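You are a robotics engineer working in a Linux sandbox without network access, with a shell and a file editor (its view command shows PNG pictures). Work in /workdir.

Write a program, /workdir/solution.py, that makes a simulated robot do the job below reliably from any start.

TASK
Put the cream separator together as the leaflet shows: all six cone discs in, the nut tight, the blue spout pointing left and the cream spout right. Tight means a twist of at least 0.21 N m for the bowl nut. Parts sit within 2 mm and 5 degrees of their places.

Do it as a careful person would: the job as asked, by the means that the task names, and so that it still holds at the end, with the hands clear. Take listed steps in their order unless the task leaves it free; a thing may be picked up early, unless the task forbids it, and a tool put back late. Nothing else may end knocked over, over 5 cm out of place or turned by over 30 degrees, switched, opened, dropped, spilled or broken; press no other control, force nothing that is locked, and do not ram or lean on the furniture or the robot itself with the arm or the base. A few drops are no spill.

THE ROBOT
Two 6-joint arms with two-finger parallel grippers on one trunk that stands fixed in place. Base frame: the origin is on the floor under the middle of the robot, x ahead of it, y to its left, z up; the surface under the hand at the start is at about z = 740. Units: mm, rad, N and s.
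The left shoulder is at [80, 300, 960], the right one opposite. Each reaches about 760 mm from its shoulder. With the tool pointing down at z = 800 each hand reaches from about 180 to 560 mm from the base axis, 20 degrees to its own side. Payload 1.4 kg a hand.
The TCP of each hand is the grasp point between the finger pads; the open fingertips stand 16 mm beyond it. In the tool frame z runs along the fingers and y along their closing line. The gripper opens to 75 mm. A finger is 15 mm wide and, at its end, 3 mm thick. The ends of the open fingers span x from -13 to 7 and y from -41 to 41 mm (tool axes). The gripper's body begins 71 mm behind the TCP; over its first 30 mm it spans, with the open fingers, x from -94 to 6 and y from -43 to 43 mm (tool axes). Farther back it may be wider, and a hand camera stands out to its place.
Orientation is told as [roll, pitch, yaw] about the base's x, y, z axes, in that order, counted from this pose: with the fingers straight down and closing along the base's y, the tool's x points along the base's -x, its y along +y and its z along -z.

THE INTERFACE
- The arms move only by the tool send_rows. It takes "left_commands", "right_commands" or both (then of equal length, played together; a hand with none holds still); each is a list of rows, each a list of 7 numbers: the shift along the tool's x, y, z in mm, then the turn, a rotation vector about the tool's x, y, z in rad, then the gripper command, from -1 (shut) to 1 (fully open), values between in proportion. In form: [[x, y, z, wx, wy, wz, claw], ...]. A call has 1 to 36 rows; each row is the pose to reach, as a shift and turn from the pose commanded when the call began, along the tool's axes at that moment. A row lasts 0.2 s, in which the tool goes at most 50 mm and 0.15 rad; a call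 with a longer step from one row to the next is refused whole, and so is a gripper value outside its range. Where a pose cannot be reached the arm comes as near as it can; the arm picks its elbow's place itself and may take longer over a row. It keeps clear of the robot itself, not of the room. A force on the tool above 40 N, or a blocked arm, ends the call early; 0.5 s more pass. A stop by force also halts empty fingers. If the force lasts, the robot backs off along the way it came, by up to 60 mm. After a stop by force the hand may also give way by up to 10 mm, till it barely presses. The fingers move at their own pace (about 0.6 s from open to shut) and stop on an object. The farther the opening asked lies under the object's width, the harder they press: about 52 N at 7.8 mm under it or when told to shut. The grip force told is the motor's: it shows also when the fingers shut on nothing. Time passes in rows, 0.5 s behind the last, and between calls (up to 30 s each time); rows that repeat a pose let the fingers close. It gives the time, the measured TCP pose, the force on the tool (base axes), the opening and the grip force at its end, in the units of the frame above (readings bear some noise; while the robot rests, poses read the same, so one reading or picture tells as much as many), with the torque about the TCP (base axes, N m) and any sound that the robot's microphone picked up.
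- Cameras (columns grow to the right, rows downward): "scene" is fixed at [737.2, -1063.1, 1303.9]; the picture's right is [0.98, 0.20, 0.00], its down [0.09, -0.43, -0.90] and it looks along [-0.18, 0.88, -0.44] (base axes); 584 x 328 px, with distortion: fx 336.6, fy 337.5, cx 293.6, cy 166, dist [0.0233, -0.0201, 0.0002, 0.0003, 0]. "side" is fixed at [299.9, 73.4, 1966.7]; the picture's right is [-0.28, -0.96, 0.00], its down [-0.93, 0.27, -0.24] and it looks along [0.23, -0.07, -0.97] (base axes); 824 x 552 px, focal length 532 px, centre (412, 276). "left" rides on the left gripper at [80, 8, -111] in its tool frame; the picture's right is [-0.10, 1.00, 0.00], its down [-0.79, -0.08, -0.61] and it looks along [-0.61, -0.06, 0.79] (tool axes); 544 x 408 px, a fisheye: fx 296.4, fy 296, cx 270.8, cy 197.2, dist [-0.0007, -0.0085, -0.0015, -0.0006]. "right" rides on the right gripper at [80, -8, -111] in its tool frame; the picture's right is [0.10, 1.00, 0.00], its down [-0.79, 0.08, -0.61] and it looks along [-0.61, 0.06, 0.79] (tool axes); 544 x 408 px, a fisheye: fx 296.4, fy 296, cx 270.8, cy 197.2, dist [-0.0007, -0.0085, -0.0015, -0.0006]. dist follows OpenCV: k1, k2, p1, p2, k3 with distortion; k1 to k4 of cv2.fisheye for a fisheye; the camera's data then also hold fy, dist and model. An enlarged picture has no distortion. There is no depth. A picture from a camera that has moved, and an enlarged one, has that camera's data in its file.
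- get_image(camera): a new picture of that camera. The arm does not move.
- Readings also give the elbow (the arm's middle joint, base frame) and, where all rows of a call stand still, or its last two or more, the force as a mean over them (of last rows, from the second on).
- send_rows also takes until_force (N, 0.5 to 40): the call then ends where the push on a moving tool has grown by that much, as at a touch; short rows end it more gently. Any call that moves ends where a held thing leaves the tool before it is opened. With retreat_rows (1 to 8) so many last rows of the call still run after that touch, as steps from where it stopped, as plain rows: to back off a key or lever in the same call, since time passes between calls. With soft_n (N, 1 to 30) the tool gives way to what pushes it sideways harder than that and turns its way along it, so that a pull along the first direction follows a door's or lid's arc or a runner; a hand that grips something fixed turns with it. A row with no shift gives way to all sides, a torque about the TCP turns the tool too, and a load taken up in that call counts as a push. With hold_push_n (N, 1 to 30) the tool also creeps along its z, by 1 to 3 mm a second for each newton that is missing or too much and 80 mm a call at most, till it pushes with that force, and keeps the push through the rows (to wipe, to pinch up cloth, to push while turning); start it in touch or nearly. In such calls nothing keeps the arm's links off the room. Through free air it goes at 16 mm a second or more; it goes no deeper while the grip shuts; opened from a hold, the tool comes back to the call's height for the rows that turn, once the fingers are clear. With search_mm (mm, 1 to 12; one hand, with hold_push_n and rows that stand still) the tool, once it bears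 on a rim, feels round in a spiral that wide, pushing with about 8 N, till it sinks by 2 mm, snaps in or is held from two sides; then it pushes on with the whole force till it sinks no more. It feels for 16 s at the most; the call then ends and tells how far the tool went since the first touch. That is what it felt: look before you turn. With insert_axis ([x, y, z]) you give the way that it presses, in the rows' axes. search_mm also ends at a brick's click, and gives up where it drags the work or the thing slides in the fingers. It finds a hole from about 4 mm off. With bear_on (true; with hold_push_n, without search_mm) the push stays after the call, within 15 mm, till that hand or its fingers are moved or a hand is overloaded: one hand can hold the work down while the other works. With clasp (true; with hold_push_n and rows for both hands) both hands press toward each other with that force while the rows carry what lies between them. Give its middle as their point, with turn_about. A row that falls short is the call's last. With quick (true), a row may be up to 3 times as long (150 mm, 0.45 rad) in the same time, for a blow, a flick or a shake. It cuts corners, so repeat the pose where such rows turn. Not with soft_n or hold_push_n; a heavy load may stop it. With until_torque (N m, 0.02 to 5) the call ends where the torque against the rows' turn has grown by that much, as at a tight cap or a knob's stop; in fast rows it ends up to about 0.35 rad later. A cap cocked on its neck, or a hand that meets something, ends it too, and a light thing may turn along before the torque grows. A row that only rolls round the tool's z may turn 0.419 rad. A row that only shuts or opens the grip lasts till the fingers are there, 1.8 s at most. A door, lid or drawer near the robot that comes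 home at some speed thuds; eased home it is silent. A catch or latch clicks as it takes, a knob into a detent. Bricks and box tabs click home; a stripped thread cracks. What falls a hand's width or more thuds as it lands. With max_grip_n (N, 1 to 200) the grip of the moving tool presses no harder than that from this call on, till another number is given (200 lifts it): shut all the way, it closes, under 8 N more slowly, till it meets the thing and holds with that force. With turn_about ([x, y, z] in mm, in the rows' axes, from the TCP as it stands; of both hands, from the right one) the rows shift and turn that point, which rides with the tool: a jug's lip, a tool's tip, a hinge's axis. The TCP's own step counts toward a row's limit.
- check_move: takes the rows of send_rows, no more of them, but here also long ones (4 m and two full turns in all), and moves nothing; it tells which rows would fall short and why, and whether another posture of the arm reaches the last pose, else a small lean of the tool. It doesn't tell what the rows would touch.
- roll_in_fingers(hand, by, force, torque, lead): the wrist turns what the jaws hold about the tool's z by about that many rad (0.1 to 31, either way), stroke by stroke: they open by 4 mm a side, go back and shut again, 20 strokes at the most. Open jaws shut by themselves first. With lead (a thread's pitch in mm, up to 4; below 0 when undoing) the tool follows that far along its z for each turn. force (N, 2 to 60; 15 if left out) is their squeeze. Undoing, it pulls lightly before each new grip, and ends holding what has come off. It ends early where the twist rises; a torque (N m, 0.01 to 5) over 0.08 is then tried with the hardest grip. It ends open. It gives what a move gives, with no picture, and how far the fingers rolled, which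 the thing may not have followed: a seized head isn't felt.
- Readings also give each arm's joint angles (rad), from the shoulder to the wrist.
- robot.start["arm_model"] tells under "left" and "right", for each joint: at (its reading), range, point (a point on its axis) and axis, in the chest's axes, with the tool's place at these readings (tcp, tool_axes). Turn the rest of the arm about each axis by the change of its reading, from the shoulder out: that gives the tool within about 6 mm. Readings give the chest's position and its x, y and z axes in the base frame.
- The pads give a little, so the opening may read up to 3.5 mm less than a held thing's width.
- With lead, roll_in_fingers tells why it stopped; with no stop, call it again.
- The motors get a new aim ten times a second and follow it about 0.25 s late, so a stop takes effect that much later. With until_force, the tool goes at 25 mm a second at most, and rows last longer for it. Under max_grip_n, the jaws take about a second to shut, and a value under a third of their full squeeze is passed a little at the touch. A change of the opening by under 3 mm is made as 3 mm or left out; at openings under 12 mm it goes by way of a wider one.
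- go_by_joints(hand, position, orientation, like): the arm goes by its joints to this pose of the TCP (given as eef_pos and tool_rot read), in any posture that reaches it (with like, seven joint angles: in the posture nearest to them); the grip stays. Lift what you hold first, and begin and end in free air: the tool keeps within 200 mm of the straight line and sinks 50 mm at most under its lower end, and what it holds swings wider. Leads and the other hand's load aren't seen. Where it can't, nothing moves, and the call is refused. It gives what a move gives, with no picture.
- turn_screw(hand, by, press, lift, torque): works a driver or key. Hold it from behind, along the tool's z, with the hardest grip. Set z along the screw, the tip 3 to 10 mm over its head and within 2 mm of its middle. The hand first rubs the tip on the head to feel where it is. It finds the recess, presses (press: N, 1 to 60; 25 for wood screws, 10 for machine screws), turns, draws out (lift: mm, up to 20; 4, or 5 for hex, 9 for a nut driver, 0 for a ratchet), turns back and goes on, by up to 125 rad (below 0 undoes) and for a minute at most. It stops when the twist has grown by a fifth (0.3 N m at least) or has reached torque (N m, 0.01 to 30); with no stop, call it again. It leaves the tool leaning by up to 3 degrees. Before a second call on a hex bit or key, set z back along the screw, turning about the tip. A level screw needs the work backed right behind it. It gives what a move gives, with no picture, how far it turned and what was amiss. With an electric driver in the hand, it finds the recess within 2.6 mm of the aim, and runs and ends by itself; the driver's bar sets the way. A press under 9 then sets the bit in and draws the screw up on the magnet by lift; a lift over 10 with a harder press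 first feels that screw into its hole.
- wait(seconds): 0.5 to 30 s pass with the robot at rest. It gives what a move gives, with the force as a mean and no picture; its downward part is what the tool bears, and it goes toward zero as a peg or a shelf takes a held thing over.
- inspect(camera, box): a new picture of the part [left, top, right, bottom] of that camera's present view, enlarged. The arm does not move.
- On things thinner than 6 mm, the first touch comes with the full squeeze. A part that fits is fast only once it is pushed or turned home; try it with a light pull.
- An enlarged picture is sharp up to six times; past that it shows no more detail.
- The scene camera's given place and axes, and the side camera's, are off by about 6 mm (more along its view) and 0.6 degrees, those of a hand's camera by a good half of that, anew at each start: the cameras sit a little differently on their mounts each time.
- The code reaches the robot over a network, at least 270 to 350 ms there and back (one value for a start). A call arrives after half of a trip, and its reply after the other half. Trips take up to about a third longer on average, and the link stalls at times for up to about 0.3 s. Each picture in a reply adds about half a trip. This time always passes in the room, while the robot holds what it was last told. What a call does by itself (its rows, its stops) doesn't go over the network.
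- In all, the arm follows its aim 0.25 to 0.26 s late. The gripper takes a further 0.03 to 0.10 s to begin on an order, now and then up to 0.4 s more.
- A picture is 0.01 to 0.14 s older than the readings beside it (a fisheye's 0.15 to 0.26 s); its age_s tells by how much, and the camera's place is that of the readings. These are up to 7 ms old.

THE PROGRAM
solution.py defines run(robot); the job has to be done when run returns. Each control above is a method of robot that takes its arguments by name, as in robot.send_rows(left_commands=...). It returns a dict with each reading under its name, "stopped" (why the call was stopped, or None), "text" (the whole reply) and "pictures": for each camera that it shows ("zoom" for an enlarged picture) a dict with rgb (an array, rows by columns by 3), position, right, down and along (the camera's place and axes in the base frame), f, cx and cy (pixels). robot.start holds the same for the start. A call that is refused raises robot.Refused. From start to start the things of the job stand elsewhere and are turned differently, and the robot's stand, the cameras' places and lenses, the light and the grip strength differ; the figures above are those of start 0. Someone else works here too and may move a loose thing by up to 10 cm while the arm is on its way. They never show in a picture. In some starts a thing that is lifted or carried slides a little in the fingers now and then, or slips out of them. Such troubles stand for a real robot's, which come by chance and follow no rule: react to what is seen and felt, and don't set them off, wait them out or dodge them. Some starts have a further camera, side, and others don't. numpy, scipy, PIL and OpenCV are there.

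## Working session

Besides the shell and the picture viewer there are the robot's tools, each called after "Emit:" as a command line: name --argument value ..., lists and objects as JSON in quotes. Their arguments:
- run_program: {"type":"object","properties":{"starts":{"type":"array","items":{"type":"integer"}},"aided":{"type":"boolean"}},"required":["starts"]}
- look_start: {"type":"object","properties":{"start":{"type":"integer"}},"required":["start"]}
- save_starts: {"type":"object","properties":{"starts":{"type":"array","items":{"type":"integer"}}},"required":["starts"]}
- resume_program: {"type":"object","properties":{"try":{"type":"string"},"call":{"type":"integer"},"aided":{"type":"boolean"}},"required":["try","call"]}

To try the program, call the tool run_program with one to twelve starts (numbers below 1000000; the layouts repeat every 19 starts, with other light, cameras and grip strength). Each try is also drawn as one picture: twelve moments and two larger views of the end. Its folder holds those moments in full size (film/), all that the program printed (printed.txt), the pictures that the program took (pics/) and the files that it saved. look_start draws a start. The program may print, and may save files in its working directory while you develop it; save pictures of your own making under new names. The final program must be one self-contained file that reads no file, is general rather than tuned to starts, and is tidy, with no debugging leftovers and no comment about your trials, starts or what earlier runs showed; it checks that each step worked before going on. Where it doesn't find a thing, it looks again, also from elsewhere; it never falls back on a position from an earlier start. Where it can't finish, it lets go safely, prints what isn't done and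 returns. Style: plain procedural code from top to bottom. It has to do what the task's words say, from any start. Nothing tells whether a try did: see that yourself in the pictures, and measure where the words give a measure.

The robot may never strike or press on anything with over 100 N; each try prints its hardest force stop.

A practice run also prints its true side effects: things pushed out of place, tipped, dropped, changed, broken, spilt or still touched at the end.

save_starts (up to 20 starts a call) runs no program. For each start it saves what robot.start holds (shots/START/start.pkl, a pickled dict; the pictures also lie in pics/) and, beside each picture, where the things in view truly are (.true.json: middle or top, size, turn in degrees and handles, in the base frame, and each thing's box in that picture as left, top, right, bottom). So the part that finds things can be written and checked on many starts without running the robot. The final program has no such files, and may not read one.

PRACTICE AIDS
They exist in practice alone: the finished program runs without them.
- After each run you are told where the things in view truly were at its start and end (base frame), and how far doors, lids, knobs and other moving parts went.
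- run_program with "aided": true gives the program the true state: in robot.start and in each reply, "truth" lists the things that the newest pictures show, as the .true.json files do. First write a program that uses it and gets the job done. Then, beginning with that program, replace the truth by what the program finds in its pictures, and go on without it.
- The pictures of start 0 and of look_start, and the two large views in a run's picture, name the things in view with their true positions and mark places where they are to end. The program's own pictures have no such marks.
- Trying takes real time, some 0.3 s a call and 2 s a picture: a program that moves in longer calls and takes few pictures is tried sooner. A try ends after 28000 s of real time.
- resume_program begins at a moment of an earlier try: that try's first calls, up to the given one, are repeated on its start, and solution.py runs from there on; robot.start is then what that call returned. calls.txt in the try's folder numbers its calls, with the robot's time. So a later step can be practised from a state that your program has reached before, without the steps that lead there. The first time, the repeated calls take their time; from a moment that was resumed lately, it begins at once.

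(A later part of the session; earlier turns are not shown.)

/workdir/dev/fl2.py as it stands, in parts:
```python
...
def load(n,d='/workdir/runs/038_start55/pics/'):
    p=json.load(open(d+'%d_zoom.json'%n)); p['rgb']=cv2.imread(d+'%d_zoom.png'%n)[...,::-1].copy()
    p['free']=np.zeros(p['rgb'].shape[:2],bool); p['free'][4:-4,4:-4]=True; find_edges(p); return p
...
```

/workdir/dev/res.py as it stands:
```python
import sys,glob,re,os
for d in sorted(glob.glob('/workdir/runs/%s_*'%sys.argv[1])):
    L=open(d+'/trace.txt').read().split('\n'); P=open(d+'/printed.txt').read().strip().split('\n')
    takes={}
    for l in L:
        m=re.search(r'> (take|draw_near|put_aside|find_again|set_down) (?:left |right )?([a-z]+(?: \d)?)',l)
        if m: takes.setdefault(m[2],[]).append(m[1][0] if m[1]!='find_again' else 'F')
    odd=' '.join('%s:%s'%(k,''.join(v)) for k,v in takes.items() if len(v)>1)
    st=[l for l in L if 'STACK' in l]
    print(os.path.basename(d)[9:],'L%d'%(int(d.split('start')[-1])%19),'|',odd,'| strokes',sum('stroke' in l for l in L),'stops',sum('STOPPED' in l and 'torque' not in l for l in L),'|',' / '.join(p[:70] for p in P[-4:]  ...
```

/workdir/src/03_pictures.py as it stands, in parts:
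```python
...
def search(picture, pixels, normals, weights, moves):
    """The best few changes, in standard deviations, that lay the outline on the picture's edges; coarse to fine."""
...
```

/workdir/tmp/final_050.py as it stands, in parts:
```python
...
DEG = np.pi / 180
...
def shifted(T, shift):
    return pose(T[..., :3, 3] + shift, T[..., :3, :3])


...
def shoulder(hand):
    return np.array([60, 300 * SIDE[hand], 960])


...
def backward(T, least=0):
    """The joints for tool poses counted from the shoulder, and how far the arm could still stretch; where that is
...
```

```bash
cd /workdir && python dev/res.py 051; grep -n "CHECKPOINT\|SITS\|STOPPED\|PLAN\|DRAW\|gauge" runs/051_start153/trace.txt | cut -c1-150 | sed -n '28,140p'
```

```text
153 L1 | ring:tst disc 5:tst disc 6:tst chamber:tdtttttt | strokes 22 stops 1 | Not done: cream spout / calls 1793 clock 4968.0 wall 10:16 11:13 |  [1.1 3.5] [ 0.9 -0.6] [ 0.1 -0. ] [1.4 0.4] [ 0.1 -0.1]
165 L13 | nut:tst milk:tt float:ttt | strokes 21 stops 0 | The separator is put together. / calls 1339 clock 2685.1 wall 10:16 10:49 |  [1. 0.1] [-1.8 -0.9] [-0.5 -0.1] [-1.4 -1.5] [-0.1 -0.3]
356:[290] CHECKPOINT hood clock 748
359:[290]     PLAN hood right tilt 50 head 20 cost 0.7 spot None slack 218
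392:[317]   SITS hood 0.00 [ -0.1   0.2 112.1] lean 0.1 yaw -7.5
395:[317] CHECKPOINT nut clock 809
398:[317]     PLAN nut right tilt 46 head 20 cost 0.9 spot None slack 326
432:[343]   SITS nut 0.00 [  0.3   0.1 188.3] lean 0.1 yaw -7.4
530:[480]     STOPPED stopped in row 4 (right hand): the torque grew by the amount asked; the commanded pose is now the measured one
539:[488]     STOPPED stopped in row 3 (right hand): the torque grew by the amount asked; the commanded pose is now the measured one
551:[493]   PLAN chamber right tilt 66 head -10 cost 9.2 spot <[ 720. -340.  740.] y10> slack 9
556:[497]   PLAN chamber NONE
558:[497]     DRAW chamber {hand=right grip=<[-22. -18.  60.] y-54> opening=0 way=[-34.5 -28.9  -0. ] cost=4.2} tilt 65 from [ 816.8 -249.3  743.4]
559:[498]     STOPPED stopped in row 5 (right hand): the force on the tool passed its limit at 40 N (the readings are from after the stop); the comman
567:[512]   PLAN chamber right tilt 66 head 10 cost 2.4 spot None slack 13
570:[512]   PLAN float right tilt 42 head -30 cost 1.4 spot None slack 156
573:[512]   PLAN can right tilt 60 head -36 cost 0.5 spot None slack 76
575:[512] CHECKPOINT milk spout clock 1325
582:[515]     PLAN milk spout right tilt 58 head 3 cost 3.2 spot None slack 16
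666:[565]   SITS milk spout 0.01 [  0.8   0.8 100.7] lean 0.1 yaw 90.1
669:[565] CHECKPOINT cream spout clock 1461
674:[565]     PLAN cream spout right tilt 45 head 12 cost 0.7 spot None slack 191
752:[613]   SITS cream spout 0.24 [  1.4   1.7 136.6] lean 0.2 yaw -88.8
756:[613] CHECKPOINT chamber clock 1578
759:[613]     PLAN chamber right tilt 66 head 10 cost 2.4 spot None slack 16
1033:[803]   SITS chamber inf [  2.3  -0.6 175.7] lean 0.4 yaw 7.7
1037:[803]     PLAN chamber right tilt 59 head 8 cost 0.5 spot None slack 95
1251:[944]   SITS chamber inf [  1.3  -0.7 174.7] lean 1.0 yaw 14.9
1255:[944]     PLAN chamber right tilt 59 head 5 cost 0.5 spot None slack 96
1536:[1124]   SITS chamber inf [  0.7  -0.2 176.8] lean 1.1 yaw 29.8
1540:[1124]     PLAN chamber right tilt 66 head 10 cost 0.5 spot None slack 120
1793:[1303]   SITS chamber inf [ -1.3  -1.2 176. ] lean 3.2 yaw 37.6
1797:[1303]     PLAN chamber right tilt 59 head 8 cost 0.5 spot None slack 97
2062:[1488]   SITS chamber inf [ -0.1  -1.1 176.8] lean 2.3 yaw 48.2
2066:[1488]     PLAN chamber right tilt 59 head 8 cost 0.5 spot None slack 96
2350:[1678]   SITS chamber 0.00 [  1.3  -0.3 172.6] lean 0.1 yaw 55.7
2354:[1678] CHECKPOINT float clock 4687
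2357:[1678]     PLAN float right tilt 42 head -30 cost 1.3 spot None slack 158
2410:[1726]   gauge r float [-0.39, 0.19]
2411:[1726]   SITS float 0.22 [  1.7  -0.1 198.2] lean 0.1 yaw 41.4
2415:[1726] CHECKPOINT can clock 4802
2418:[1726]     PLAN can right tilt 60 head -36 cost 0.5 spot None slack 78
2493:[1785]       gauge l chamber [0.26, -0.47]
2507:[1793]   gauge l r chamber [0.57, -0.12]
2508:[1793]   SITS can 0.40 [  0.1  -0.1 220.6] lean 0.2 yaw 26.5
```

```bash
cd /workdir && grep -n "CHECKPOINT\|STOPPED" runs/051_start165/trace.txt | cut -c1-110 | awk 'NR<200' | uniq -f3 -c | head -60
```

```text
      1 5:[16] CHECKPOINT ring clock 37
      1 51:[61] CHECKPOINT disc 1 clock 142
      1 98:[103] CHECKPOINT disc 2 clock 218
      1 150:[144] CHECKPOINT disc 3 clock 298
      1 197:[180] CHECKPOINT disc 4 clock 368
      1 249:[226] CHECKPOINT disc 5 clock 456
      1 306:[275] CHECKPOINT disc 6 clock 542
      1 355:[310] CHECKPOINT necked disc clock 617
      1 407:[355] CHECKPOINT hood clock 708
      1 463:[410] CHECKPOINT nut clock 806
      1 615:[610]     STOPPED stopped in row 4 (left hand): the torque grew by the amount asked; the commanded pose is
      1 627:[623]     STOPPED stopped in row 5 (left hand): the torque grew by the amount asked; the commanded pose is
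      1 650:[633] CHECKPOINT milk spout clock 1358
      1 848:[781] CHECKPOINT cream spout clock 1660
      1 942:[853] CHECKPOINT chamber clock 1791
      1 1292:[1130] CHECKPOINT float clock 2317
      1 1451:[1261] CHECKPOINT can clock 2555
```

```bash
cd /workdir && sed -n '545,572p;756,850p' runs/051_start153/trace.txt | cut -c1-170
```

```text
[492]     see#291 l z hood fit 0.81 OK at [ 649.6 -155.8  851.6] axis [-0.4  0.2] inno [-1.4 -1.4  3.4]
[492]     see#292 l z nut fit 0.40 NO at [ 643.8 -146.8  920.6] axis [-0.1  1.4] inno [ 2.7  0.6 -5.8]
[493]     TRUTH [{'name': 'bowl nut', 'centre': [645.0, -150.0, 925.0], 'size': [30.0, 30.0, 12.0], 'yaw': 73.0, 'tilt': 0, 'foot_top_z': [919.0, 931.0]}]
[493]   < tighten True
[493] < install True
[493] > make_ready chamber
[493]   PLAN chamber right tilt 66 head -10 cost 9.2 spot <[ 720. -340.  740.] y10> slack 9
[493]   > take right chamber <[ -9. -33.  55.] y170>
[496]     wait
[497]     see#293 r w chamber fit 0.79 OK at [ 817.4 -249.2  743. ] axis [-0.1  0.1] inno [ 3.4  0.1 10.8]
[497]   < take False
[497]   PLAN chamber NONE
[497]   > draw_near chamber
[497]     DRAW chamber {hand=right grip=<[-22. -18.  60.] y-54> opening=0 way=[-34.5 -28.9  -0. ] cost=4.2} tilt 65 from [ 816.8 -249.3  743.4]
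[498]     STOPPED stopped in row 5 (right hand): the force on the tool passed its limit at 40 N (the readings are from after the stop); the commanded pose is now the meas
[500]     wait
[501]     see#294 r w chamber fit 0.82 OK at [ 819.2 -249.9  744.3] axis [-0.4  0.1] inno [-0.5  0.5  3. ]
[503]     see#295 r z chamber fit 0.19 NO at [ 818.8 -251.2  744.2] axis [-0.5  0.1] inno [ 0.5 -0.2 -1.2]
[506]     wiggled True r tcp [ 762.9 -292.3  806. ] open 0.0 F [1.1 0.7 0.8] M [-7.  0. -3.]
[508]     gripped r tcp [ 763.5 -291.   807.8] open 0.0 F [-1.3  0.7 -0.2] M [ 0. -3.  2.]
[512]     see#296 r w chamber fit 0.69 OK at [ 793.2 -265.5  743.2] axis [-0.   0.1] inno [ 7.5 -0.8  2.7]
[512]   < draw_near True
[512]   PLAN chamber right tilt 66 head 10 cost 2.4 spot None slack 13
[512] < make_ready {hand=right grip=<[  3. -35.  55.] y-170> cost=2.4 spot=None}
[512] > make_ready float
[512]   PLAN float right tilt 42 head -30 cost 1.4 spot None slack 156
[512] < make_ready {hand=right grip=<[-4.  2. 32.] y150> cost=1.4 spot=None}
[512] > make_ready can
[613] CHECKPOINT chamber clock 1578
[613] > install chamber
[613]   > make_ready chamber
[613]     PLAN chamber right tilt 66 head 10 cost 2.4 spot None slack 16
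[613]   < make_ready {hand=right grip=<[  3. -35.  55.] y-170> cost=2.4 spot=None}
[613]   > take right chamber <[  3. -35.  55.] y-170>
[615]     see#415 r w chamber fit 0.79 OK at [ 792.  -263.6  743. ] axis [-0.2  0.3] inno [ 2.3 -1.5  0.4]
[617]     see#416 r z chamber fit 0.92 OK at [ 791.6 -263.9  743.3] axis [-0.7  0.1] inno [-0.1  0.1 -0.2]
[623]     gripped r tcp [ 796.2 -298.7  801.5] open 5.3 F [4.8 0.3 1.1] M [ 2. 29. -2.]
[625]     see#417 r z chamber fit 0.90 OK at [ 801.3 -264.6  797.5] axis [-4.6 -1.9] inno [-1.5  1.3  5.5]
[625]   < take True
[625]   > set_on right chamber
[628]     see#418 r w chamber fit 0.80 OK at [ 646.1 -152.7  949. ] axis [-0.9  0.1] inno [ 0.1 -0.1  0.3]
[628]     see#419 r w cream spout fit 0.61 OK at [ 648.8 -151.   877.5] axis [-0.3  0.1] yaw -88.9 inno [ 0.4 -0.   0.1]
[628]     see#420 r w cream spout-tube fit 0.00 NO at [ 648.7 -151.1  877.5] axis [-0.4 -0.1] yaw -88.9 inno [0. 0. 0.]
[629]     see#421 l z base fit 0.73 OK at [ 646.8 -150.8  741.7] axis [-0.3 -0.2] inno [ 0.9  1.  -2.1]
[629]     see#422 l z cream spout fit 0.77 OK at [ 648.2 -151.5  877.4] axis [-0.4 -0.3] yaw -88.8 inno [-0.6 -0.1 -0.1]
[629]     see#423 l z chamber fit 0.86 OK at [ 644.8 -153.8  949. ] axis [-0.7 -0.1] inno [-1.1  0.1 -0.3]
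[634]     see#424 r w chamber fit 0.82 OK at [ 650.1 -150.2  951. ] axis [-1.1 -0.6] inno [ 0.5 -0.2  1.1]
[634]     see#425 r w cream spout fit 0.65 OK at [ 648.4 -151.2  877.5] axis [-0.1  0.1] yaw -88.9 inno [-0.6 -0.   0.1]
[634]     see#426 r w cream spout-tube fit 0.00 NO at [ 648.4 -151.3  877.5] axis [-0.3 -0.1] yaw -88.9 inno [0. 0. 0.]
[635]     see#427 l z base fit 0.72 OK at [ 646.7 -150.6  741.8] axis [-0.4 -0.1] inno [ 0.9  1.1 -2.3]
[635]     see#428 l z cream spout fit 0.81 OK at [ 648.5 -152.   877.2] axis [-0.4 -0.3] yaw -88.9 inno [-0.6 -0.3  0.5]
[635]     see#429 l z chamber fit 0.87 OK at [ 648.9 -150.5  950.9] axis [-1.  -0.7] inno [-0.9  0.1 -0.2]
[639]     lined chamber [  3.7   1.7 211.5] axis [-1.1 -0.3]
[640]     dip chamber [  4.5   1.7 189.8] axis [-1.4 -0.3]
[641]     see#430 r w chamber fit 0.82 OK at [ 652.5 -150.8  930.9] axis [-1.7 -0.6] inno [ 0.4 -0.1  0.8]
[641]     see#431 r w cream spout fit 0.68 OK at [ 648.5 -151.3  877.3] axis [-0.4 -0. ] yaw -88.9 inno [-0.6 -0.3  0.9]
[641]     see#432 r w cream spout-tube fit 0.80 OK at [ 648.6 -151.2  877.3] axis [-0.3 -0.1] yaw -88.9 inno [ 0.2 -0.4  0.4]
[642]     see#433 l z base fit 0.76 OK at [ 647.2 -151.3  741.4] axis [-0.3 -0.2] inno [ 0.7  0.7 -1.4]
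[642]     see#434 l z cream spout fit 0.75 OK at [ 648.5 -152.   877.2] axis [-0.4 -0.2] yaw -88.9 inno [-0.4 -0.3  0.5]
[642]     see#435 l z chamber fit 0.86 OK at [ 651.  -150.2  931. ] axis [-1.5 -0.7] inno [ 0.3  0.1 -0.4]
[643]     dip chamber [  1.6   2.1 184.6] axis [-0.3  0.3]
[644]     dip chamber [  1.7   2.3 185.7] axis [-0.4 -0.1]
[645]     dip chamber [  1.3   0.6 186.6] axis [-0.5  0.1]
[646]     dip chamber [  0.8   2.7 184.5] axis [-0.3 -0.1]
[647]     dip chamber [  1.6   2.4 184.6] axis [-0.3 -0.1]
[648]     dip chamber [  1.6   1.3 187.2] axis [-0.3 -0.1]
[649]     dip chamber [  2.2   1.8 185. ] axis [-0.5 -0.1]
[650]     dip chamber [  1.5   1.  185.3] axis [-0.3  0.3]
[651]     dip chamber [  1.    1.1 185.4] axis [-0.3 -0. ]
[652]     dip chamber [  1.9   1.8 187. ] axis [-0.5 -0.1]
[653]     dip chamber [  1.8   2.5 186.2] axis [-0.4 -0.1]
[653]     poised chamber [  1.8   2.5 186.2] axis [-0.4 -0.1]
[653]     opening [1.1 1.5]
[654]     sunk 14 chamber [  2.4   2.1 177.2] axis [-0.8 -0.2]
[655]     sunk 2 chamber [  3.3   2.4 176.9] axis [-1.1 -0.3]
[656]     see#436 r w chamber fit 0.80 OK at [ 651.7 -149.8  918.4] axis [-1.7 -1.2] inno [0.8 0.4 0.8]
[656]     see#437 r w cream spout fit 0.67 OK at [ 648.9 -151.2  877.2] axis [-0.6 -0.2] yaw -88.9 inno [-0.7 -0.7  1.8]
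[657]     see#438 l z base fit 0.76 OK at [ 647.6 -151.9  741.1] axis [-0.3 -0.2] inno [ 0.5  0.3 -0.8]
[657]     see#439 l z cream spout fit 0.78 OK at [ 650.5 -154.5  876.6] axis [-0.2 -0.2] yaw -88.9 inno [-1.2 -1.2  3.5]
[657]     see#440 l z chamber fit 0.84 OK at [ 650.4 -149.3  918.5] axis [-1.5 -1.3] inno [ 0.2  0.1 -0.2]
[658]     sunk -8 chamber [  2.7   2.5 178. ] axis [-0.7 -1. ]
[659]     dip chamber [  4.5   2.7 190.1] axis [-1.4 -0.2]
[660]     see#441 r w chamber fit 0.83 OK at [ 652.6 -150.5  930.9] axis [-1.9 -0.3] inno [ 0.  -0.1  0.1]
[660]     see#442 r w cream spout fit 0.65 OK at [ 648.9 -151.4  877.3] axis [-0.3 -0. ] yaw -88.9 inno [-1.4 -0.3  1. ]
[660]     see#443 r w cream spout-tube fit 0.00 NO at [ 648.7 -151.5  877.4] axis [-0.4 -0.1] yaw -88.9 inno [0. 0. 0.]
[661]     see#444 l z base fit 0.76 OK at [ 647.3 -151.4  741.3] axis [-0.3 -0.1] inno [ 0.7  0.5 -1.3]
[661]     see#445 l z cream spout fit 0.71 OK at [ 650.3 -154.1  876.7] axis [-0.2 -0.2] yaw -88.9 inno [-1.2 -1.   2.7]
[661]     see#446 l z chamber fit 0.83 OK at [ 651.3 -149.3  930.6] axis [-1.7 -0.4] inno [ 0.3 -0.1 -0.2]
[662]     dip chamber [  2.8   1.6 185.7] axis [-0.3 -0.1]
[663]     dip chamber [  3.3   1.  187. ] axis [-0.6  0.2]
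[664]     dip chamber [  1.8   1.3 185. ] axis [-0.3 -0.1]
[665]     dip chamber [  2.1   0.3 185.3] axis [-0.5  0.1]
[666]     dip chamber [  1.8   3.1 185.5] axis [-0.5 -0. ]
[667]     dip chamber [  3.6   1.7 187. ] axis [-0.6 -0.2]
[668]     dip chamber [  0.5   0.4 185.9] axis [-0.2  0.1]
[669]     dip chamber [  2.5   1.4 185.6] axis [-0.3 -0.2]
[670]     dip chamber [  2.1   1.5 187.4] axis [-0.5  0.2]
[671]     dip chamber [  2.    1.8 185.9] axis [-0.3 -0.1]
[672]     dip chamber [  1.2   0.6 186.4] axis [-0.6  0. ]
[672]     poised chamber [  1.2   0.6 186.4] axis [-0.6  0. ]
[672]     opening [1.6 1.4]
[673]     sunk 15 chamber [  4.4   1.4 177.5] axis [-1.4 -0.1]
[674]     sunk 2 chamber [  4.9   1.8 177.2] axis [-1.6 -0.1]
[675]     see#447 r w chamber fit 0.84 OK at [ 653.2 -152.   918.5] axis [-2.2 -0.2] inno [-0.  -0.1  0.2]
[675]     see#448 r w cream spout fit 0.62 OK at [ 649.1 -151.5  877.3] axis [-0.4 -0.2] yaw -88.9 inno [-0.8 -0.7  0.8]
[675]     see#449 r w cream spout-tube fit 0.87 OK at [ 649.  -151.5  877.3] axis [-0.4 -0. ] yaw -89.1 inno [ 0.1 -0.4  0.1]
[676]     see#450 l z base fit 0.76 OK at [ 647.4 -151.4  741.3] axis [-0.3 -0.1] inno [ 0.8  0.5 -1.2]
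[676]     see#451 l z cream spout fit 0.70 OK at [ 650.5 -154.2  876.7] axis [-0.4 -0. ] yaw -89.1 inno [-1.2 -1.   2.8]
[676]     see#452 l z chamber fit 0.83 OK at [ 652.  -150.9  918.8] axis [-2.2 -0.2] inno [ 0.2  0.  -0.7]
[677]     sunk -8 chamber [  3.8   0.9 178.6] axis [-1.3  0. ]
[678]     dip chamber [  5.5   1.5 189.4] axis [-1.4 -0.2]
[679]     see#453 r w chamber fit 0.80 OK at [ 653.7 -152.   930. ] axis [-1.8 -0.2] inno [ 0.  -0.1  0.4]
[679]     see#454 r w cream spout fit 0.69 OK at [ 649.3 -151.4  877.2] axis [-0.4  0. ] yaw -89.1 inno [0.6 0.  1.4]
[679]     see#455 r w cream spout-tube fit 0.82 OK at [ 648.3 -151.7  877.7] axis [-0.4  0.1] yaw -89.6 inno [-0.3  0.4 -0.9]
[680]     see#456 l z base fit 0.77 OK at [ 647.5 -151.6  741.2] axis [-0.3 -0.1] inno [ 0.6  0.4 -1. ]
[680]     see#457 l z cream spout fit 0.71 OK at [ 650.4 -154.1  876.7] axis [-0.3 -0.2] yaw -89.5 inno [-1.2 -1.   2.6]
[680]     see#458 l z chamber fit 0.81 OK at [ 652.7 -152.9  929.5] axis [-1.7 -0.3] inno [-0.5 -0.1  0.1]
[681]     dip chamber [  2.2   1.2 182.3] axis [-0.4 -0. ]
[682]     dip chamber [  2.2   0.3 185.1] axis [-0.2 -0. ]
[683]     dip chamber [  0.7   2.2 183.1] axis [-0.2 -0. ]
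[684]     dip chamber [  2.7   0.5 186.3] axis [-0.3 -0.2]
[685]     dip chamber [  2.1   1.5 184.7] axis [-0.2 -0.1]
[686]     dip chamber [  2.6   0.4 187. ] axis [-0.6  0.3]
```

```bash
cd /workdir && grep -A2 "SITS \(milk\|cream\|chamber\|float\|can\)" runs/051_start153/trace.txt | grep -v "^--" | cut -c1-330; cat dev/show.py; python dev/show.py 051_start153 436 437 439 440 450 451
```

```text
[565]   SITS milk spout 0.01 [  0.8   0.8 100.7] lean 0.1 yaw 90.1
[565]   TRUTH necked disc [ 645. -150.] z877 t0 | hood [ 645. -150.] z852 t0 | milk spout [ 646. -149.] z840 t0 y90.0 | nut [ 645. -150.] z919 t0 y73.0 axis [ 647.6 -152.6  840.9]
[565] < install True
[613]   SITS cream spout 0.24 [  1.4   1.7 136.6] lean 0.2 yaw -88.8
[613]   TRUTH necked disc [ 645. -150.] z877 t0 | hood [ 645. -150.] z852 t0 | milk spout [ 646. -149.] z840 t0 y90.0 | cream spout [ 646. -149.] z876 t0 y-90.0 | nut [ 645. -150.] z919 t0 y73.0 axis [ 647.3 -152.8  877. ]
[613]   STACK [1.5 2.5] [1.4 1.7]
[803]   SITS chamber inf [  2.3  -0.6 175.7] lean 0.4 yaw 7.7
[803]   TRUTH necked disc [ 645. -150.] z877 t0 | hood [ 645. -150.] z852 t0 | milk spout [ 647. -149.] z840 t0 y90.0 | cream spout [ 647. -149.] z876 t0 y-90.0 | chamber [ 647. -149.] z910 t4 | nut [ 645. -150.] z919 t0 y74.0 axis [ 647.1 -152.9  913.2]
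[803]   STACK [1.7 2.5] [ 2. -1.] [ 2.3 -0.6]
[944]   SITS chamber inf [  1.3  -0.7 174.7] lean 1.0 yaw 14.9
[944]   TRUTH necked disc [ 645. -150.] z877 t0 | hood [ 645. -150.] z852 t0 | milk spout [ 646.6 -150. ] z840 t0 y91.0 | cream spout [ 647.4 -150. ] z876 t0 y-89.0 | chamber [ 648. -149.] z911 t3 | nut [ 645. -150.] z919 t0 y74.0 axis [ 647.3 -152.8  913.2]
[944]   STACK [1.3 3.2] [ 2.5 -0.2] [ 1.3 -0.7]
[1124]   SITS chamber inf [  0.7  -0.2 176.8] lean 1.1 yaw 29.8
[1124]   TRUTH necked disc [ 645. -150.] z877 t0 | hood [ 645. -150.] z852 t0 | milk spout [ 646.2 -149.9] z840 t0 y95.0 | cream spout [ 645.9 -149.4] z876 t0 y-82.0 | chamber [ 646. -150.] z915 t1 | nut [ 645. -150.] z919 t0 y74.0 axis [ 647.5 -152.5  913.2]
[1124]   STACK [1.2 3.5] [0.8 0.1] [ 0.7 -0.2]
[1303]   SITS chamber inf [ -1.3  -1.2 176. ] lean 3.2 yaw 37.6
[1303]   TRUTH necked disc [ 645. -150.] z877 t0 | hood [ 645. -150.] z852 t0 | milk spout [ 646.2 -149.9] z840 t0 y95.0 | cream spout [ 645.9 -150.4] z876 t0 y-82.0 | chamber [ 645. -150.] z912 t3 | nut [ 645. -150.] z919 t0 y74.0 axis [ 647.7 -152.1  913.2]
[1303]   STACK [1.1 3.6] [ 0.1 -0.9] [-1.3 -1.2]
[1488]   SITS chamber inf [ -0.1  -1.1 176.8] lean 2.3 yaw 48.2
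[1488]   TRUTH necked disc [ 645. -150.] z877 t0 | hood [ 645. -150.] z852 t0 | milk spout [ 645.2 -149.9] z840 t0 y95.0 | cream spout [ 645.9 -150.4] z876 t0 y-82.0 | chamber [ 645. -150.] z913 t2 | nut [ 645. -150.] z919 t0 y74.0 axis [ 648.1 -151.7  913.2]
[1488]   STACK [1.1 3.6] [ 0.  -0.3] [-0.1 -1.1]
[1678]   SITS chamber 0.00 [  1.3  -0.3 172.6] lean 0.1 yaw 55.7
[1678]   TRUTH necked disc [ 645. -150.] z877 t0 | hood [ 645. -150.] z852 t0 | milk spout [ 646.2 -150.9] z840 t0 y95.0 | cream spout [ 645.9 -150.4] z876 t0 y-82.0 | chamber [ 646. -150.] z912 t0 | nut [ 645. -150.] z919 t0 y74.0 axis [ 648.4 -151.3  913.2]
[1678]   STACK [1.1 3.6] [ 1.  -0.8] [ 1.3 -0.3]
[1726]   SITS float 0.22 [  1.7  -0.1 198.2] lean 0.1 yaw 41.4
[1726]   TRUTH necked disc [ 645. -150.] z877 t0 | hood [ 645. -150.] z852 t0 | milk spout [ 645.2 -150.9] z840 t0 y95.0 | cream spout [ 645.9 -150.4] z876 t0 y-82.0 | chamber [ 646. -151.] z912 t0 | float [ 646. -151.] z938 t0 | nut [ 645. -150.] z919 t0 y74.0 axis [ 648.3 -151.4  939.2]
[1726]   STACK [1.1 3.5] [ 1.  -0.8] [ 0.8 -0.7] [ 1.7 -0.1]
[1793]   SITS can 0.40 [  0.1  -0.1 220.6] lean 0.2 yaw 26.5
[1793]   TRUTH necked disc [ 645. -150.] z877 t0 | hood [ 645. -150.] z852 t0 | milk spout [ 646.2 -150.9] z840 t0 y95.0 | cream spout [ 645.9 -150.4] z876 t0 y-82.0 | chamber [ 645. -150.] z912 t0 | float [ 645. -150.] z938 t0 | can [ 646. -150.] z960 t0 | nut [ 645. -150.] z919 t0 y74.0 axis [ 648.3 -151.4  961.3]
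[1793]   STACK [1.1 3.5] [ 0.9 -0.6] [ 0.1 -0. ] [1.4 0.4] [ 0.1 -0.1]
import sys,cv2,numpy as np,glob
sys.path.insert(0,'/workdir/dev')
from base import montage
d=sorted(glob.glob('/workdir/runs/'+sys.argv[1]+'*'))[0]; size=int(sys.argv[2]); ims=[]
for a in sys.argv[3:]:
    f=f'{d}/see_{int(a):03d}.jpg' if a.isdigit() else f'{d}/snap_{a}.jpg' if '.' not in a else f'{d}/{a}'
    im=cv2.imread(f)[...,::-1]; k=size/max(im.shape[:2]); ims.append(cv2.resize(im,None,fx=k,fy=k,interpolation=cv2.INTER_AREA))
montage(ims,min(len(ims),1400//size),'/workdir/tmp/a.png')
```

View /workdir/tmp/a.png

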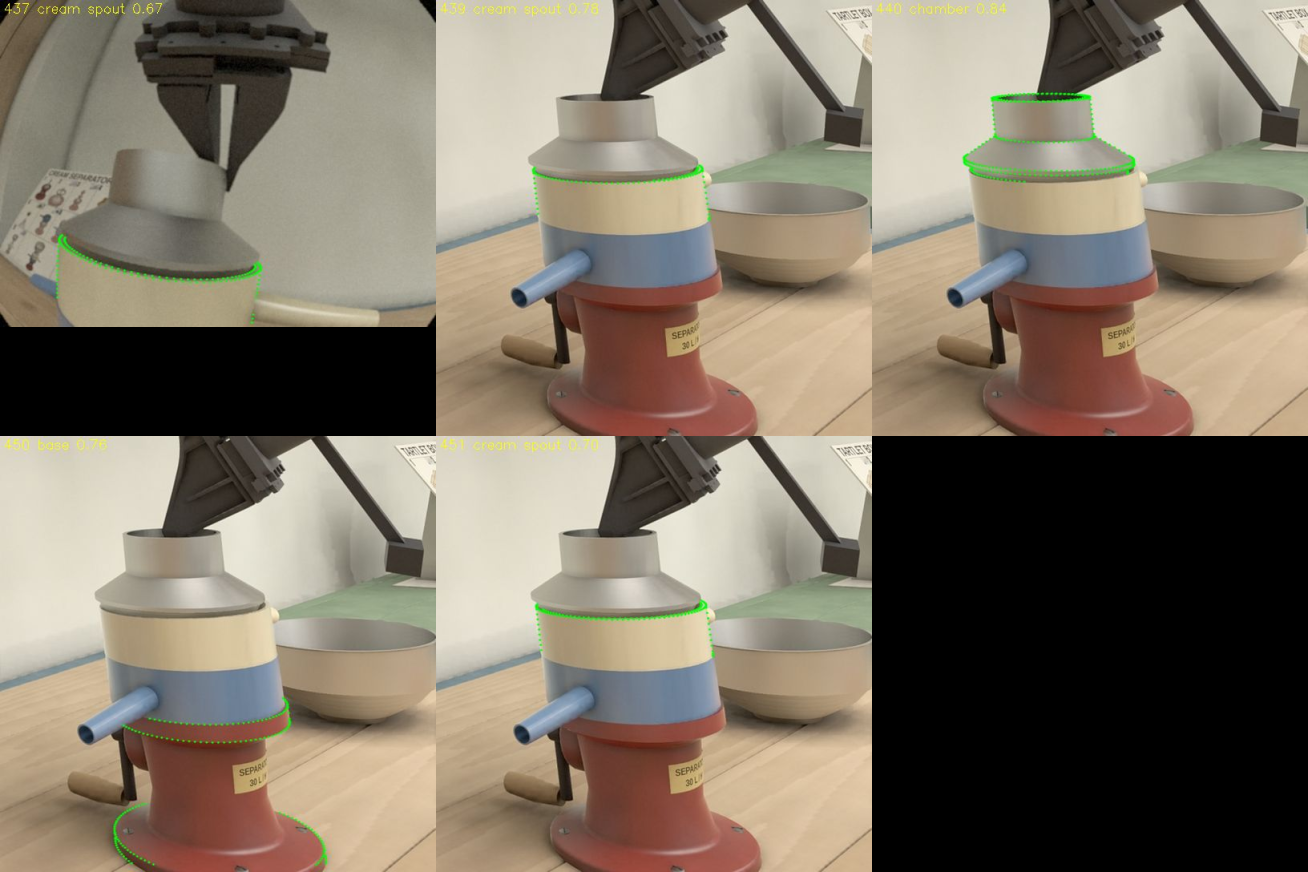

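```bash
cd /workdir && cat > dev/nest.py <<'EOF'
import sys,glob,re,os,numpy as np
np.set_printoptions(suppress=True,precision=1,linewidth=170)
SEAT={'milk':100,'cream':136.15,'chamber':172.2,'can':220.2,'float':198.2}
v=lambda s:np.array([float(x) for x in s.split()])
for d in sorted(sum([glob.glob('/workdir/runs/%s*'%a) for a in sys.argv[1:] if a!='-v'],[])):
    out={}; dips=0; P=None
    for l in open(d+'/trace.txt'):
        m=re.search(r'(dip|poised|sunk (-?\d+)|LETGO) (milk|cream|chamber|can|float)[a-z ]* \[(.*?)\]',l)
        if 'opening [' in l and P is not None: O=v(l.split('opening [')[1].split(']')[0])
        if not m: continue
        n=m[3]; X=v(m[4])
        if m[1]=='dip': dips+=1
        elif m[1]=='poised': P=X; out.setdefault(n,[]).append([dips,X,None,None]); dips=0
        elif m[2] and int(m[2])>4: out[n][-1][2:]=[X,O]
    print(os.path.basename(d),' | '.join('%s %s'%(n,','.join(str(a[0]) for a in A)) for n,A in out.items()))
    if '-v' in sys.argv:
        for n,A in out.items():
            for k,P,S,O in A[:12]:
                if S is not None: print('   ',n,k,'poised',P[:2]-O,'h %.1f'%(P[2]-SEAT[n]),'sunk',S[:2]-O,'h %.1f'%(S[2]-SEAT[n]))
EOF
python dev/nest.py 048 049; python dev/nest.py -v 051
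```

```text
048_start113 milk 7 | cream 4 | chamber 9,2,10 | float 5 | can 5,12
048_start115 milk 6 | cream 2 | chamber 4 | float 3 | can 3
048_start117 milk 8 | cream 10 | chamber 1 | float 6 | can 2
048_start121 milk 6,11,12,6,2 | cream 8 | chamber 12
048_start124 milk 3,5 | cream 1,12,6 | chamber 2,12,12,2 | float 11 | can 12,12
048_start126 
048_start130 milk 7 | cream 8,4,3 | chamber 11 | float 4,5 | can 12
048_start131 milk 4,10,10,4 | cream 10 | chamber 3,2 | float 2 | can 5
049_start137 milk 7 | cream 5 | chamber 6,7 | float 10 | can 5
049_start138 milk 10 | cream 9,5,3 | chamber 3,8,7 | float 11 | can 5
049_start140 milk 6 | cream 12,7 | chamber 1,2 | float 12 | can 12
049_start141 milk 8,5 | cream 9 | chamber 1,5,4,3,2 | float 4 | can 7
049_start142 milk 10,7 | cream 4 | chamber 8,3,5 | float 3 | can 3
049_start143 milk 10,5 | cream 12 | chamber 12,5,2,12,9,12,12,3 | float 2 | can 6
049_start144 milk 5 | cream 4 | chamber 9,1,7,9,4 | float 4,3 | can 4
049_start145 milk 3 | cream 3 | chamber 2 | float 12 | can 1
051_start153 milk 6 | cream 9 | chamber 12,12,12,12,12,12,12,9,12,7,12,12,11,12,12,3,12,12,12,12,8,12,12,12,12,12,12,12,4,12,12,12,12,12,12,12,12,12,12,12,12,12,12,11,12,12 | float 8 | can 12,5
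    milk 6 poised [0.1 0.2] h 9.7 sunk [1.1 0.2] h 2.2
    cream 9 poised [ 0.1 -0.6] h 9.8 sunk [ 0.6 -0.1] h 0.4
    chamber 12 poised [0.7 1. ] h 14.0 sunk [1.3 0.6] h 5.0
    chamber 12 poised [-0.4 -0.8] h 14.2 sunk [2.8 0. ] h 5.3
    chamber 12 poised [ 0.7 -2.1] h 12.1 sunk [ 1.9 -1.4] h 4.9
    chamber 12 poised [0.2 1.5] h 14.4 sunk [3.3 1.1] h 5.2
    chamber 12 poised [-0.8  0.5] h 12.4 sunk [ 0.3 -0.1] h 4.8
    chamber 12 poised [ 0.7 -1.1] h 13.2 sunk [ 2.  -0.9] h 5.5
    chamber 12 poised [-0.3  0. ] h 13.6 sunk [1.5 0.8] h 4.6
    chamber 9 poised [-0.3 -0.9] h 11.2 sunk [ 0.5 -0.6] h 5.7
    chamber 12 poised [1.1 0.8] h 16.3 sunk [2.5 0.9] h 5.5
    chamber 7 poised [ 0.6 -0.3] h 11.9 sunk [3.8 0.7] h 6.0
    chamber 12 poised [ 1.4 -1.5] h 14.7 sunk [ 1.4 -1.4] h 4.9
    chamber 12 poised [2.4 0.9] h 15.1 sunk [1.7 0.8] h 5.0
    can 12 poised [ 0.8 -0.7] h 14.7 sunk [3.9 0.5] h 7.7
    can 5 poised [0.3 0.3] h 12.7 sunk [0.  0.3] h 2.5
051_start165 milk 10,4,6 | cream 4 | chamber 12,9,6,6,3,9,4 | float 3,3,3 | can 1
    milk 10 poised [ 0.5 -0.5] h 10.2 sunk [ 0.8 -1.3] h 2.9
    milk 4 poised [-0.2 -0.1] h 9.0 sunk [-0.2 -0.1] h 1.5
    milk 6 poised [-0.4 -0.1] h 8.3 sunk [-0.2  0.2] h 0.4
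    cream 4 poised [-0.6 -0.2] h 10.0 sunk [ 0.  -0.2] h 0.9
    chamber 12 poised [-0.2  1.2] h 7.4 sunk [-0.5  1.8] h 2.9
    chamber 9 poised [ 0.6 -0.4] h 10.4 sunk [1.4 0.2] h 4.3
    chamber 6 poised [ 0.2 -0.2] h 8.2 sunk [2.6 0.4] h 4.6
    chamber 6 poised [ 0.5 -0.2] h 9.5 sunk [1.6 0.1] h 3.8
    chamber 3 poised [-1.  0.] h 9.2 sunk [0.5 1.3] h 4.4
    chamber 9 poised [ 0.1 -0.1] h 8.2 sunk [1.7 0.6] h 4.4
    chamber 4 poised [-0.2  0.3] h 7.6 sunk [0.6 1. ] h 3.3
    can 1 poised [0.3 0.2] h 7.2 sunk [ 0.6 -0.6] h 1.8
```

```bash
cd /workdir && cat > dev/lead.py <<'EOF'
import sys,glob,pickle,os,numpy as np
sys.path.insert(0,'/workdir/tmp')
from final_050 import *
np.set_printoptions(suppress=True,precision=2,linewidth=190,floatmode='fixed')
for d in sorted(sum([glob.glob('/workdir/runs/%s*'%a) for a in sys.argv[2:]],[])):
    print(os.path.basename(d))
    for f in sorted(glob.glob(d+'/world_*.pkl'),key=lambda f:int(f.split('_')[-1][:-4]))[int(sys.argv[1]):]:
        w=pickle.load(open(f,'rb')); s='%5d '%w['_calls']
        for h,a in w['arms'].items():
            e=(backward(shifted(a.aim,-shoulder(h)))[0]-a.joints)/DEG
            s+=' %s sag %s aim-read %s'%(h[0],a.lead[:,0]/DEG,e)
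        print(s)
EOF
python dev/lead.py 7 051 049_start143
```

```text
049_start143
  209  l sag [ 0.03  0.05  0.11 -0.17  0.10  0.03] aim-read [ 0.05 -0.17  0.63 -0.47  0.17  0.21] r sag [ 0.12 -0.15  0.10 -0.27 -0.18  0.06] aim-read [ 0.17 -0.00 -0.05  0.06 -0.08 -0.07]
  237  l sag [-0.01  0.18 -0.67  0.56  0.16 -0.03] aim-read [ 0.03  0.84 -1.46  1.29  0.29  0.11] r sag [ 0.12 -0.15  0.10 -0.27 -0.18  0.06] aim-read [ 0.22 -0.01 -0.03  0.05  0.07 -0.01]
  263  l sag [ 0.06  0.21 -0.23 -0.16 -0.02 -0.09] aim-read [ 0.13 -0.02 -0.33 -0.04  0.10  0.03] r sag [ 0.12 -0.15  0.10 -0.27 -0.18  0.06] aim-read [ 0.19  0.08 -0.09  0.14  0.01 -0.09]
  468  l sag [ 0.20  0.09 -0.11  0.05  0.41  0.58] aim-read [ 0.34  0.48 -0.19  0.30  0.54  0.92] r sag [ 0.21 -0.09 -0.21  0.33  0.10  0.11] aim-read [ 0.17 -0.43 -0.54  0.66 -0.05 -0.06]
  548  l sag [ 0.26  0.28 -0.34  0.23  0.41  0.59] aim-read [ 0.49  1.09 -0.82  0.46  0.68  0.99] r sag [ 0.08 -0.02 -0.23  0.10 -0.01  0.10] aim-read [ 0.05  0.08  0.00  0.28 -0.07 -0.13]
  604  l sag [ 0.28  0.64 -0.71  0.34  0.73  0.62] aim-read [ 0.53  1.05 -1.21  0.73  1.05  1.08] r sag [ 0.01 -0.01  0.00 -0.06 -0.04  0.22] aim-read [ 0.01 -0.11  0.10  0.10 -0.03  0.25]
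  779  l sag [ 0.28  0.64 -0.71  0.34  0.73  0.62] aim-read [ 0.42  0.96 -0.62  0.29  0.63  0.59] r sag [ 0.03 -0.18  0.26  0.01  0.06 -0.06] aim-read [-0.14  0.02 -0.39  0.47 -0.08 -0.30]
  806  l sag [ 0.21  0.10 -0.74  0.50  0.49  0.31] aim-read [ 0.19  0.75 -1.56  1.04  0.66  0.35] r sag [ 0.03 -0.18  0.26  0.01  0.06 -0.06] aim-read [-0.09 -0.11  0.01  0.17 -0.07 -0.17]
051_start153
  262  l sag [ 0.13 -0.32  0.24 -0.05  0.06  0.19] aim-read [ 0.12 -0.07 -0.04  0.17  0.01  0.26] r sag [-0.09 -0.05 -0.18  0.02 -0.01 -0.01] aim-read [-0.07 -0.27 -0.30  0.25 -0.07 -0.04]
  290  l sag [ 0.13 -0.32  0.24 -0.05  0.06  0.19] aim-read [ 0.11 -0.03 -0.02  0.10  0.01  0.24] r sag [-0.07 -0.10 -0.20  0.12  0.09  0.04] aim-read [-0.08 -0.49 -0.49  0.43 -0.13 -0.11]
  317  l sag [ 0.13 -0.32  0.24 -0.05  0.06  0.19] aim-read [ 0.11 -0.00 -0.02  0.08  0.01  0.25] r sag [-0.06  0.02 -0.34  0.25  0.08  0.11] aim-read [-0.14 -0.22 -0.89  0.76 -0.11 -0.00]
  512  l sag [ 0.13 -0.32  0.24 -0.05  0.06  0.19] aim-read [ 0.11 -0.03 -0.02  0.10  0.01  0.24] r sag [-0.14  1.50 -0.23  0.96 -0.28 -0.34] aim-read [-0.24  2.00 -0.67  1.32 -0.16 -0.20]
  565  l sag [ 0.30 -0.14  0.30 -0.06  0.32  0.51] aim-read [0.33 0.06 0.08 0.34 0.60 0.73] r sag [-0.47  1.50 -1.50  1.50 -0.78 -0.30] aim-read [-0.39  3.18 -2.79  2.53 -0.79 -0.27]
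  613  l sag [ 0.30 -0.14  0.30 -0.06  0.32  0.51] aim-read [0.33 0.03 0.08 0.33 0.59 0.76] r sag [-0.52  1.50 -1.36  1.50 -0.92 -0.10] aim-read [ 0.88  3.04 -3.00  2.91  1.33 -1.27]
 1678  l sag [ 0.30 -0.14  0.30 -0.06  0.32  0.51] aim-read [ 0.30 -0.10  0.17  0.11  0.36  0.54] r sag [-0.39  1.50 -1.50  1.50 -0.58 -0.14] aim-read [ 0.84  2.70 -2.94  2.93  1.36 -1.62]
 1726  l sag [ 0.30 -0.14  0.30 -0.06  0.32  0.51] aim-read [ 0.30 -0.10  0.17  0.11  0.36  0.54] r sag [-0.28  1.26 -1.31  1.50  0.70 -1.48] aim-read [-0.66  3.16 -3.98  2.94 -1.18 -0.54]
051_start165
  310  l sag [-0.02  0.09 -0.08 -0.09 -0.05 -0.03] aim-read [ 0.08  0.04 -0.31  0.10  0.08  0.06] r sag [-0.04 -0.28  0.26 -0.33 -0.19  0.18] aim-read [ 0.01 -0.26  0.34 -0.35 -0.02  0.25]
  355  l sag [-0.01 -0.12 -0.34  0.29  0.05 -0.03] aim-read [ 0.04 -0.37 -0.66  0.80  0.11 -0.02] r sag [-0.04 -0.28  0.26 -0.33 -0.19  0.18] aim-read [ 0.03 -0.31  0.41 -0.39 -0.01  0.28]
  410  l sag [ 0.09 -0.05 -0.20  0.11  0.08 -0.03] aim-read [ 0.07 -0.24 -0.56  0.49  0.14  0.12] r sag [-0.04 -0.28  0.26 -0.33 -0.19  0.18] aim-read [ 0.03 -0.31  0.41 -0.39 -0.01  0.28]
  633  l sag [-0.07 -0.03  0.36 -0.17  0.24 -0.05] aim-read [ 0.06 -0.69  0.29  0.06  0.63  0.04] r sag [ 0.14 -0.39  0.30 -0.34  0.21  0.43] aim-read [ 0.03 -0.22  0.44 -0.39  0.06  0.26]
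  781  l sag [ 0.12  1.06 -1.38  1.06  0.52  1.02] aim-read [ 0.32  2.07 -1.92  1.30  0.81  1.49] r sag [ 0.14 -0.39  0.30 -0.34  0.21  0.43] aim-read [ 0.04 -0.25  0.46 -0.41  0.07  0.23]
  853  l sag [-0.04 -0.15  0.25  0.25  0.72  0.51] aim-read [-0.04  1.75 -2.31  1.41  0.36  1.28] r sag [ 0.14 -0.39  0.30 -0.34  0.21  0.43] aim-read [ 0.04 -0.25  0.46 -0.41  0.07  0.23]
 1130  l sag [-0.04 -0.15  0.25  0.25  0.72  0.51] aim-read [-0.13  1.92 -2.13  1.37  0.19  1.14] r sag [ 0.14 -0.25  0.42 -0.39  0.17  0.21] aim-read [ 0.04  0.06  0.13  0.01 -0.04 -0.16]
 1261  l sag [ 0.07  0.85 -1.50  1.06  0.74  0.62] aim-read [ 0.07  0.97 -2.41  1.59  0.63  0.61] r sag [ 0.02 -0.37  0.10 -0.33  0.01  0.41] aim-read [-0.08 -0.36  0.45 -0.29 -0.23  0.21]
```

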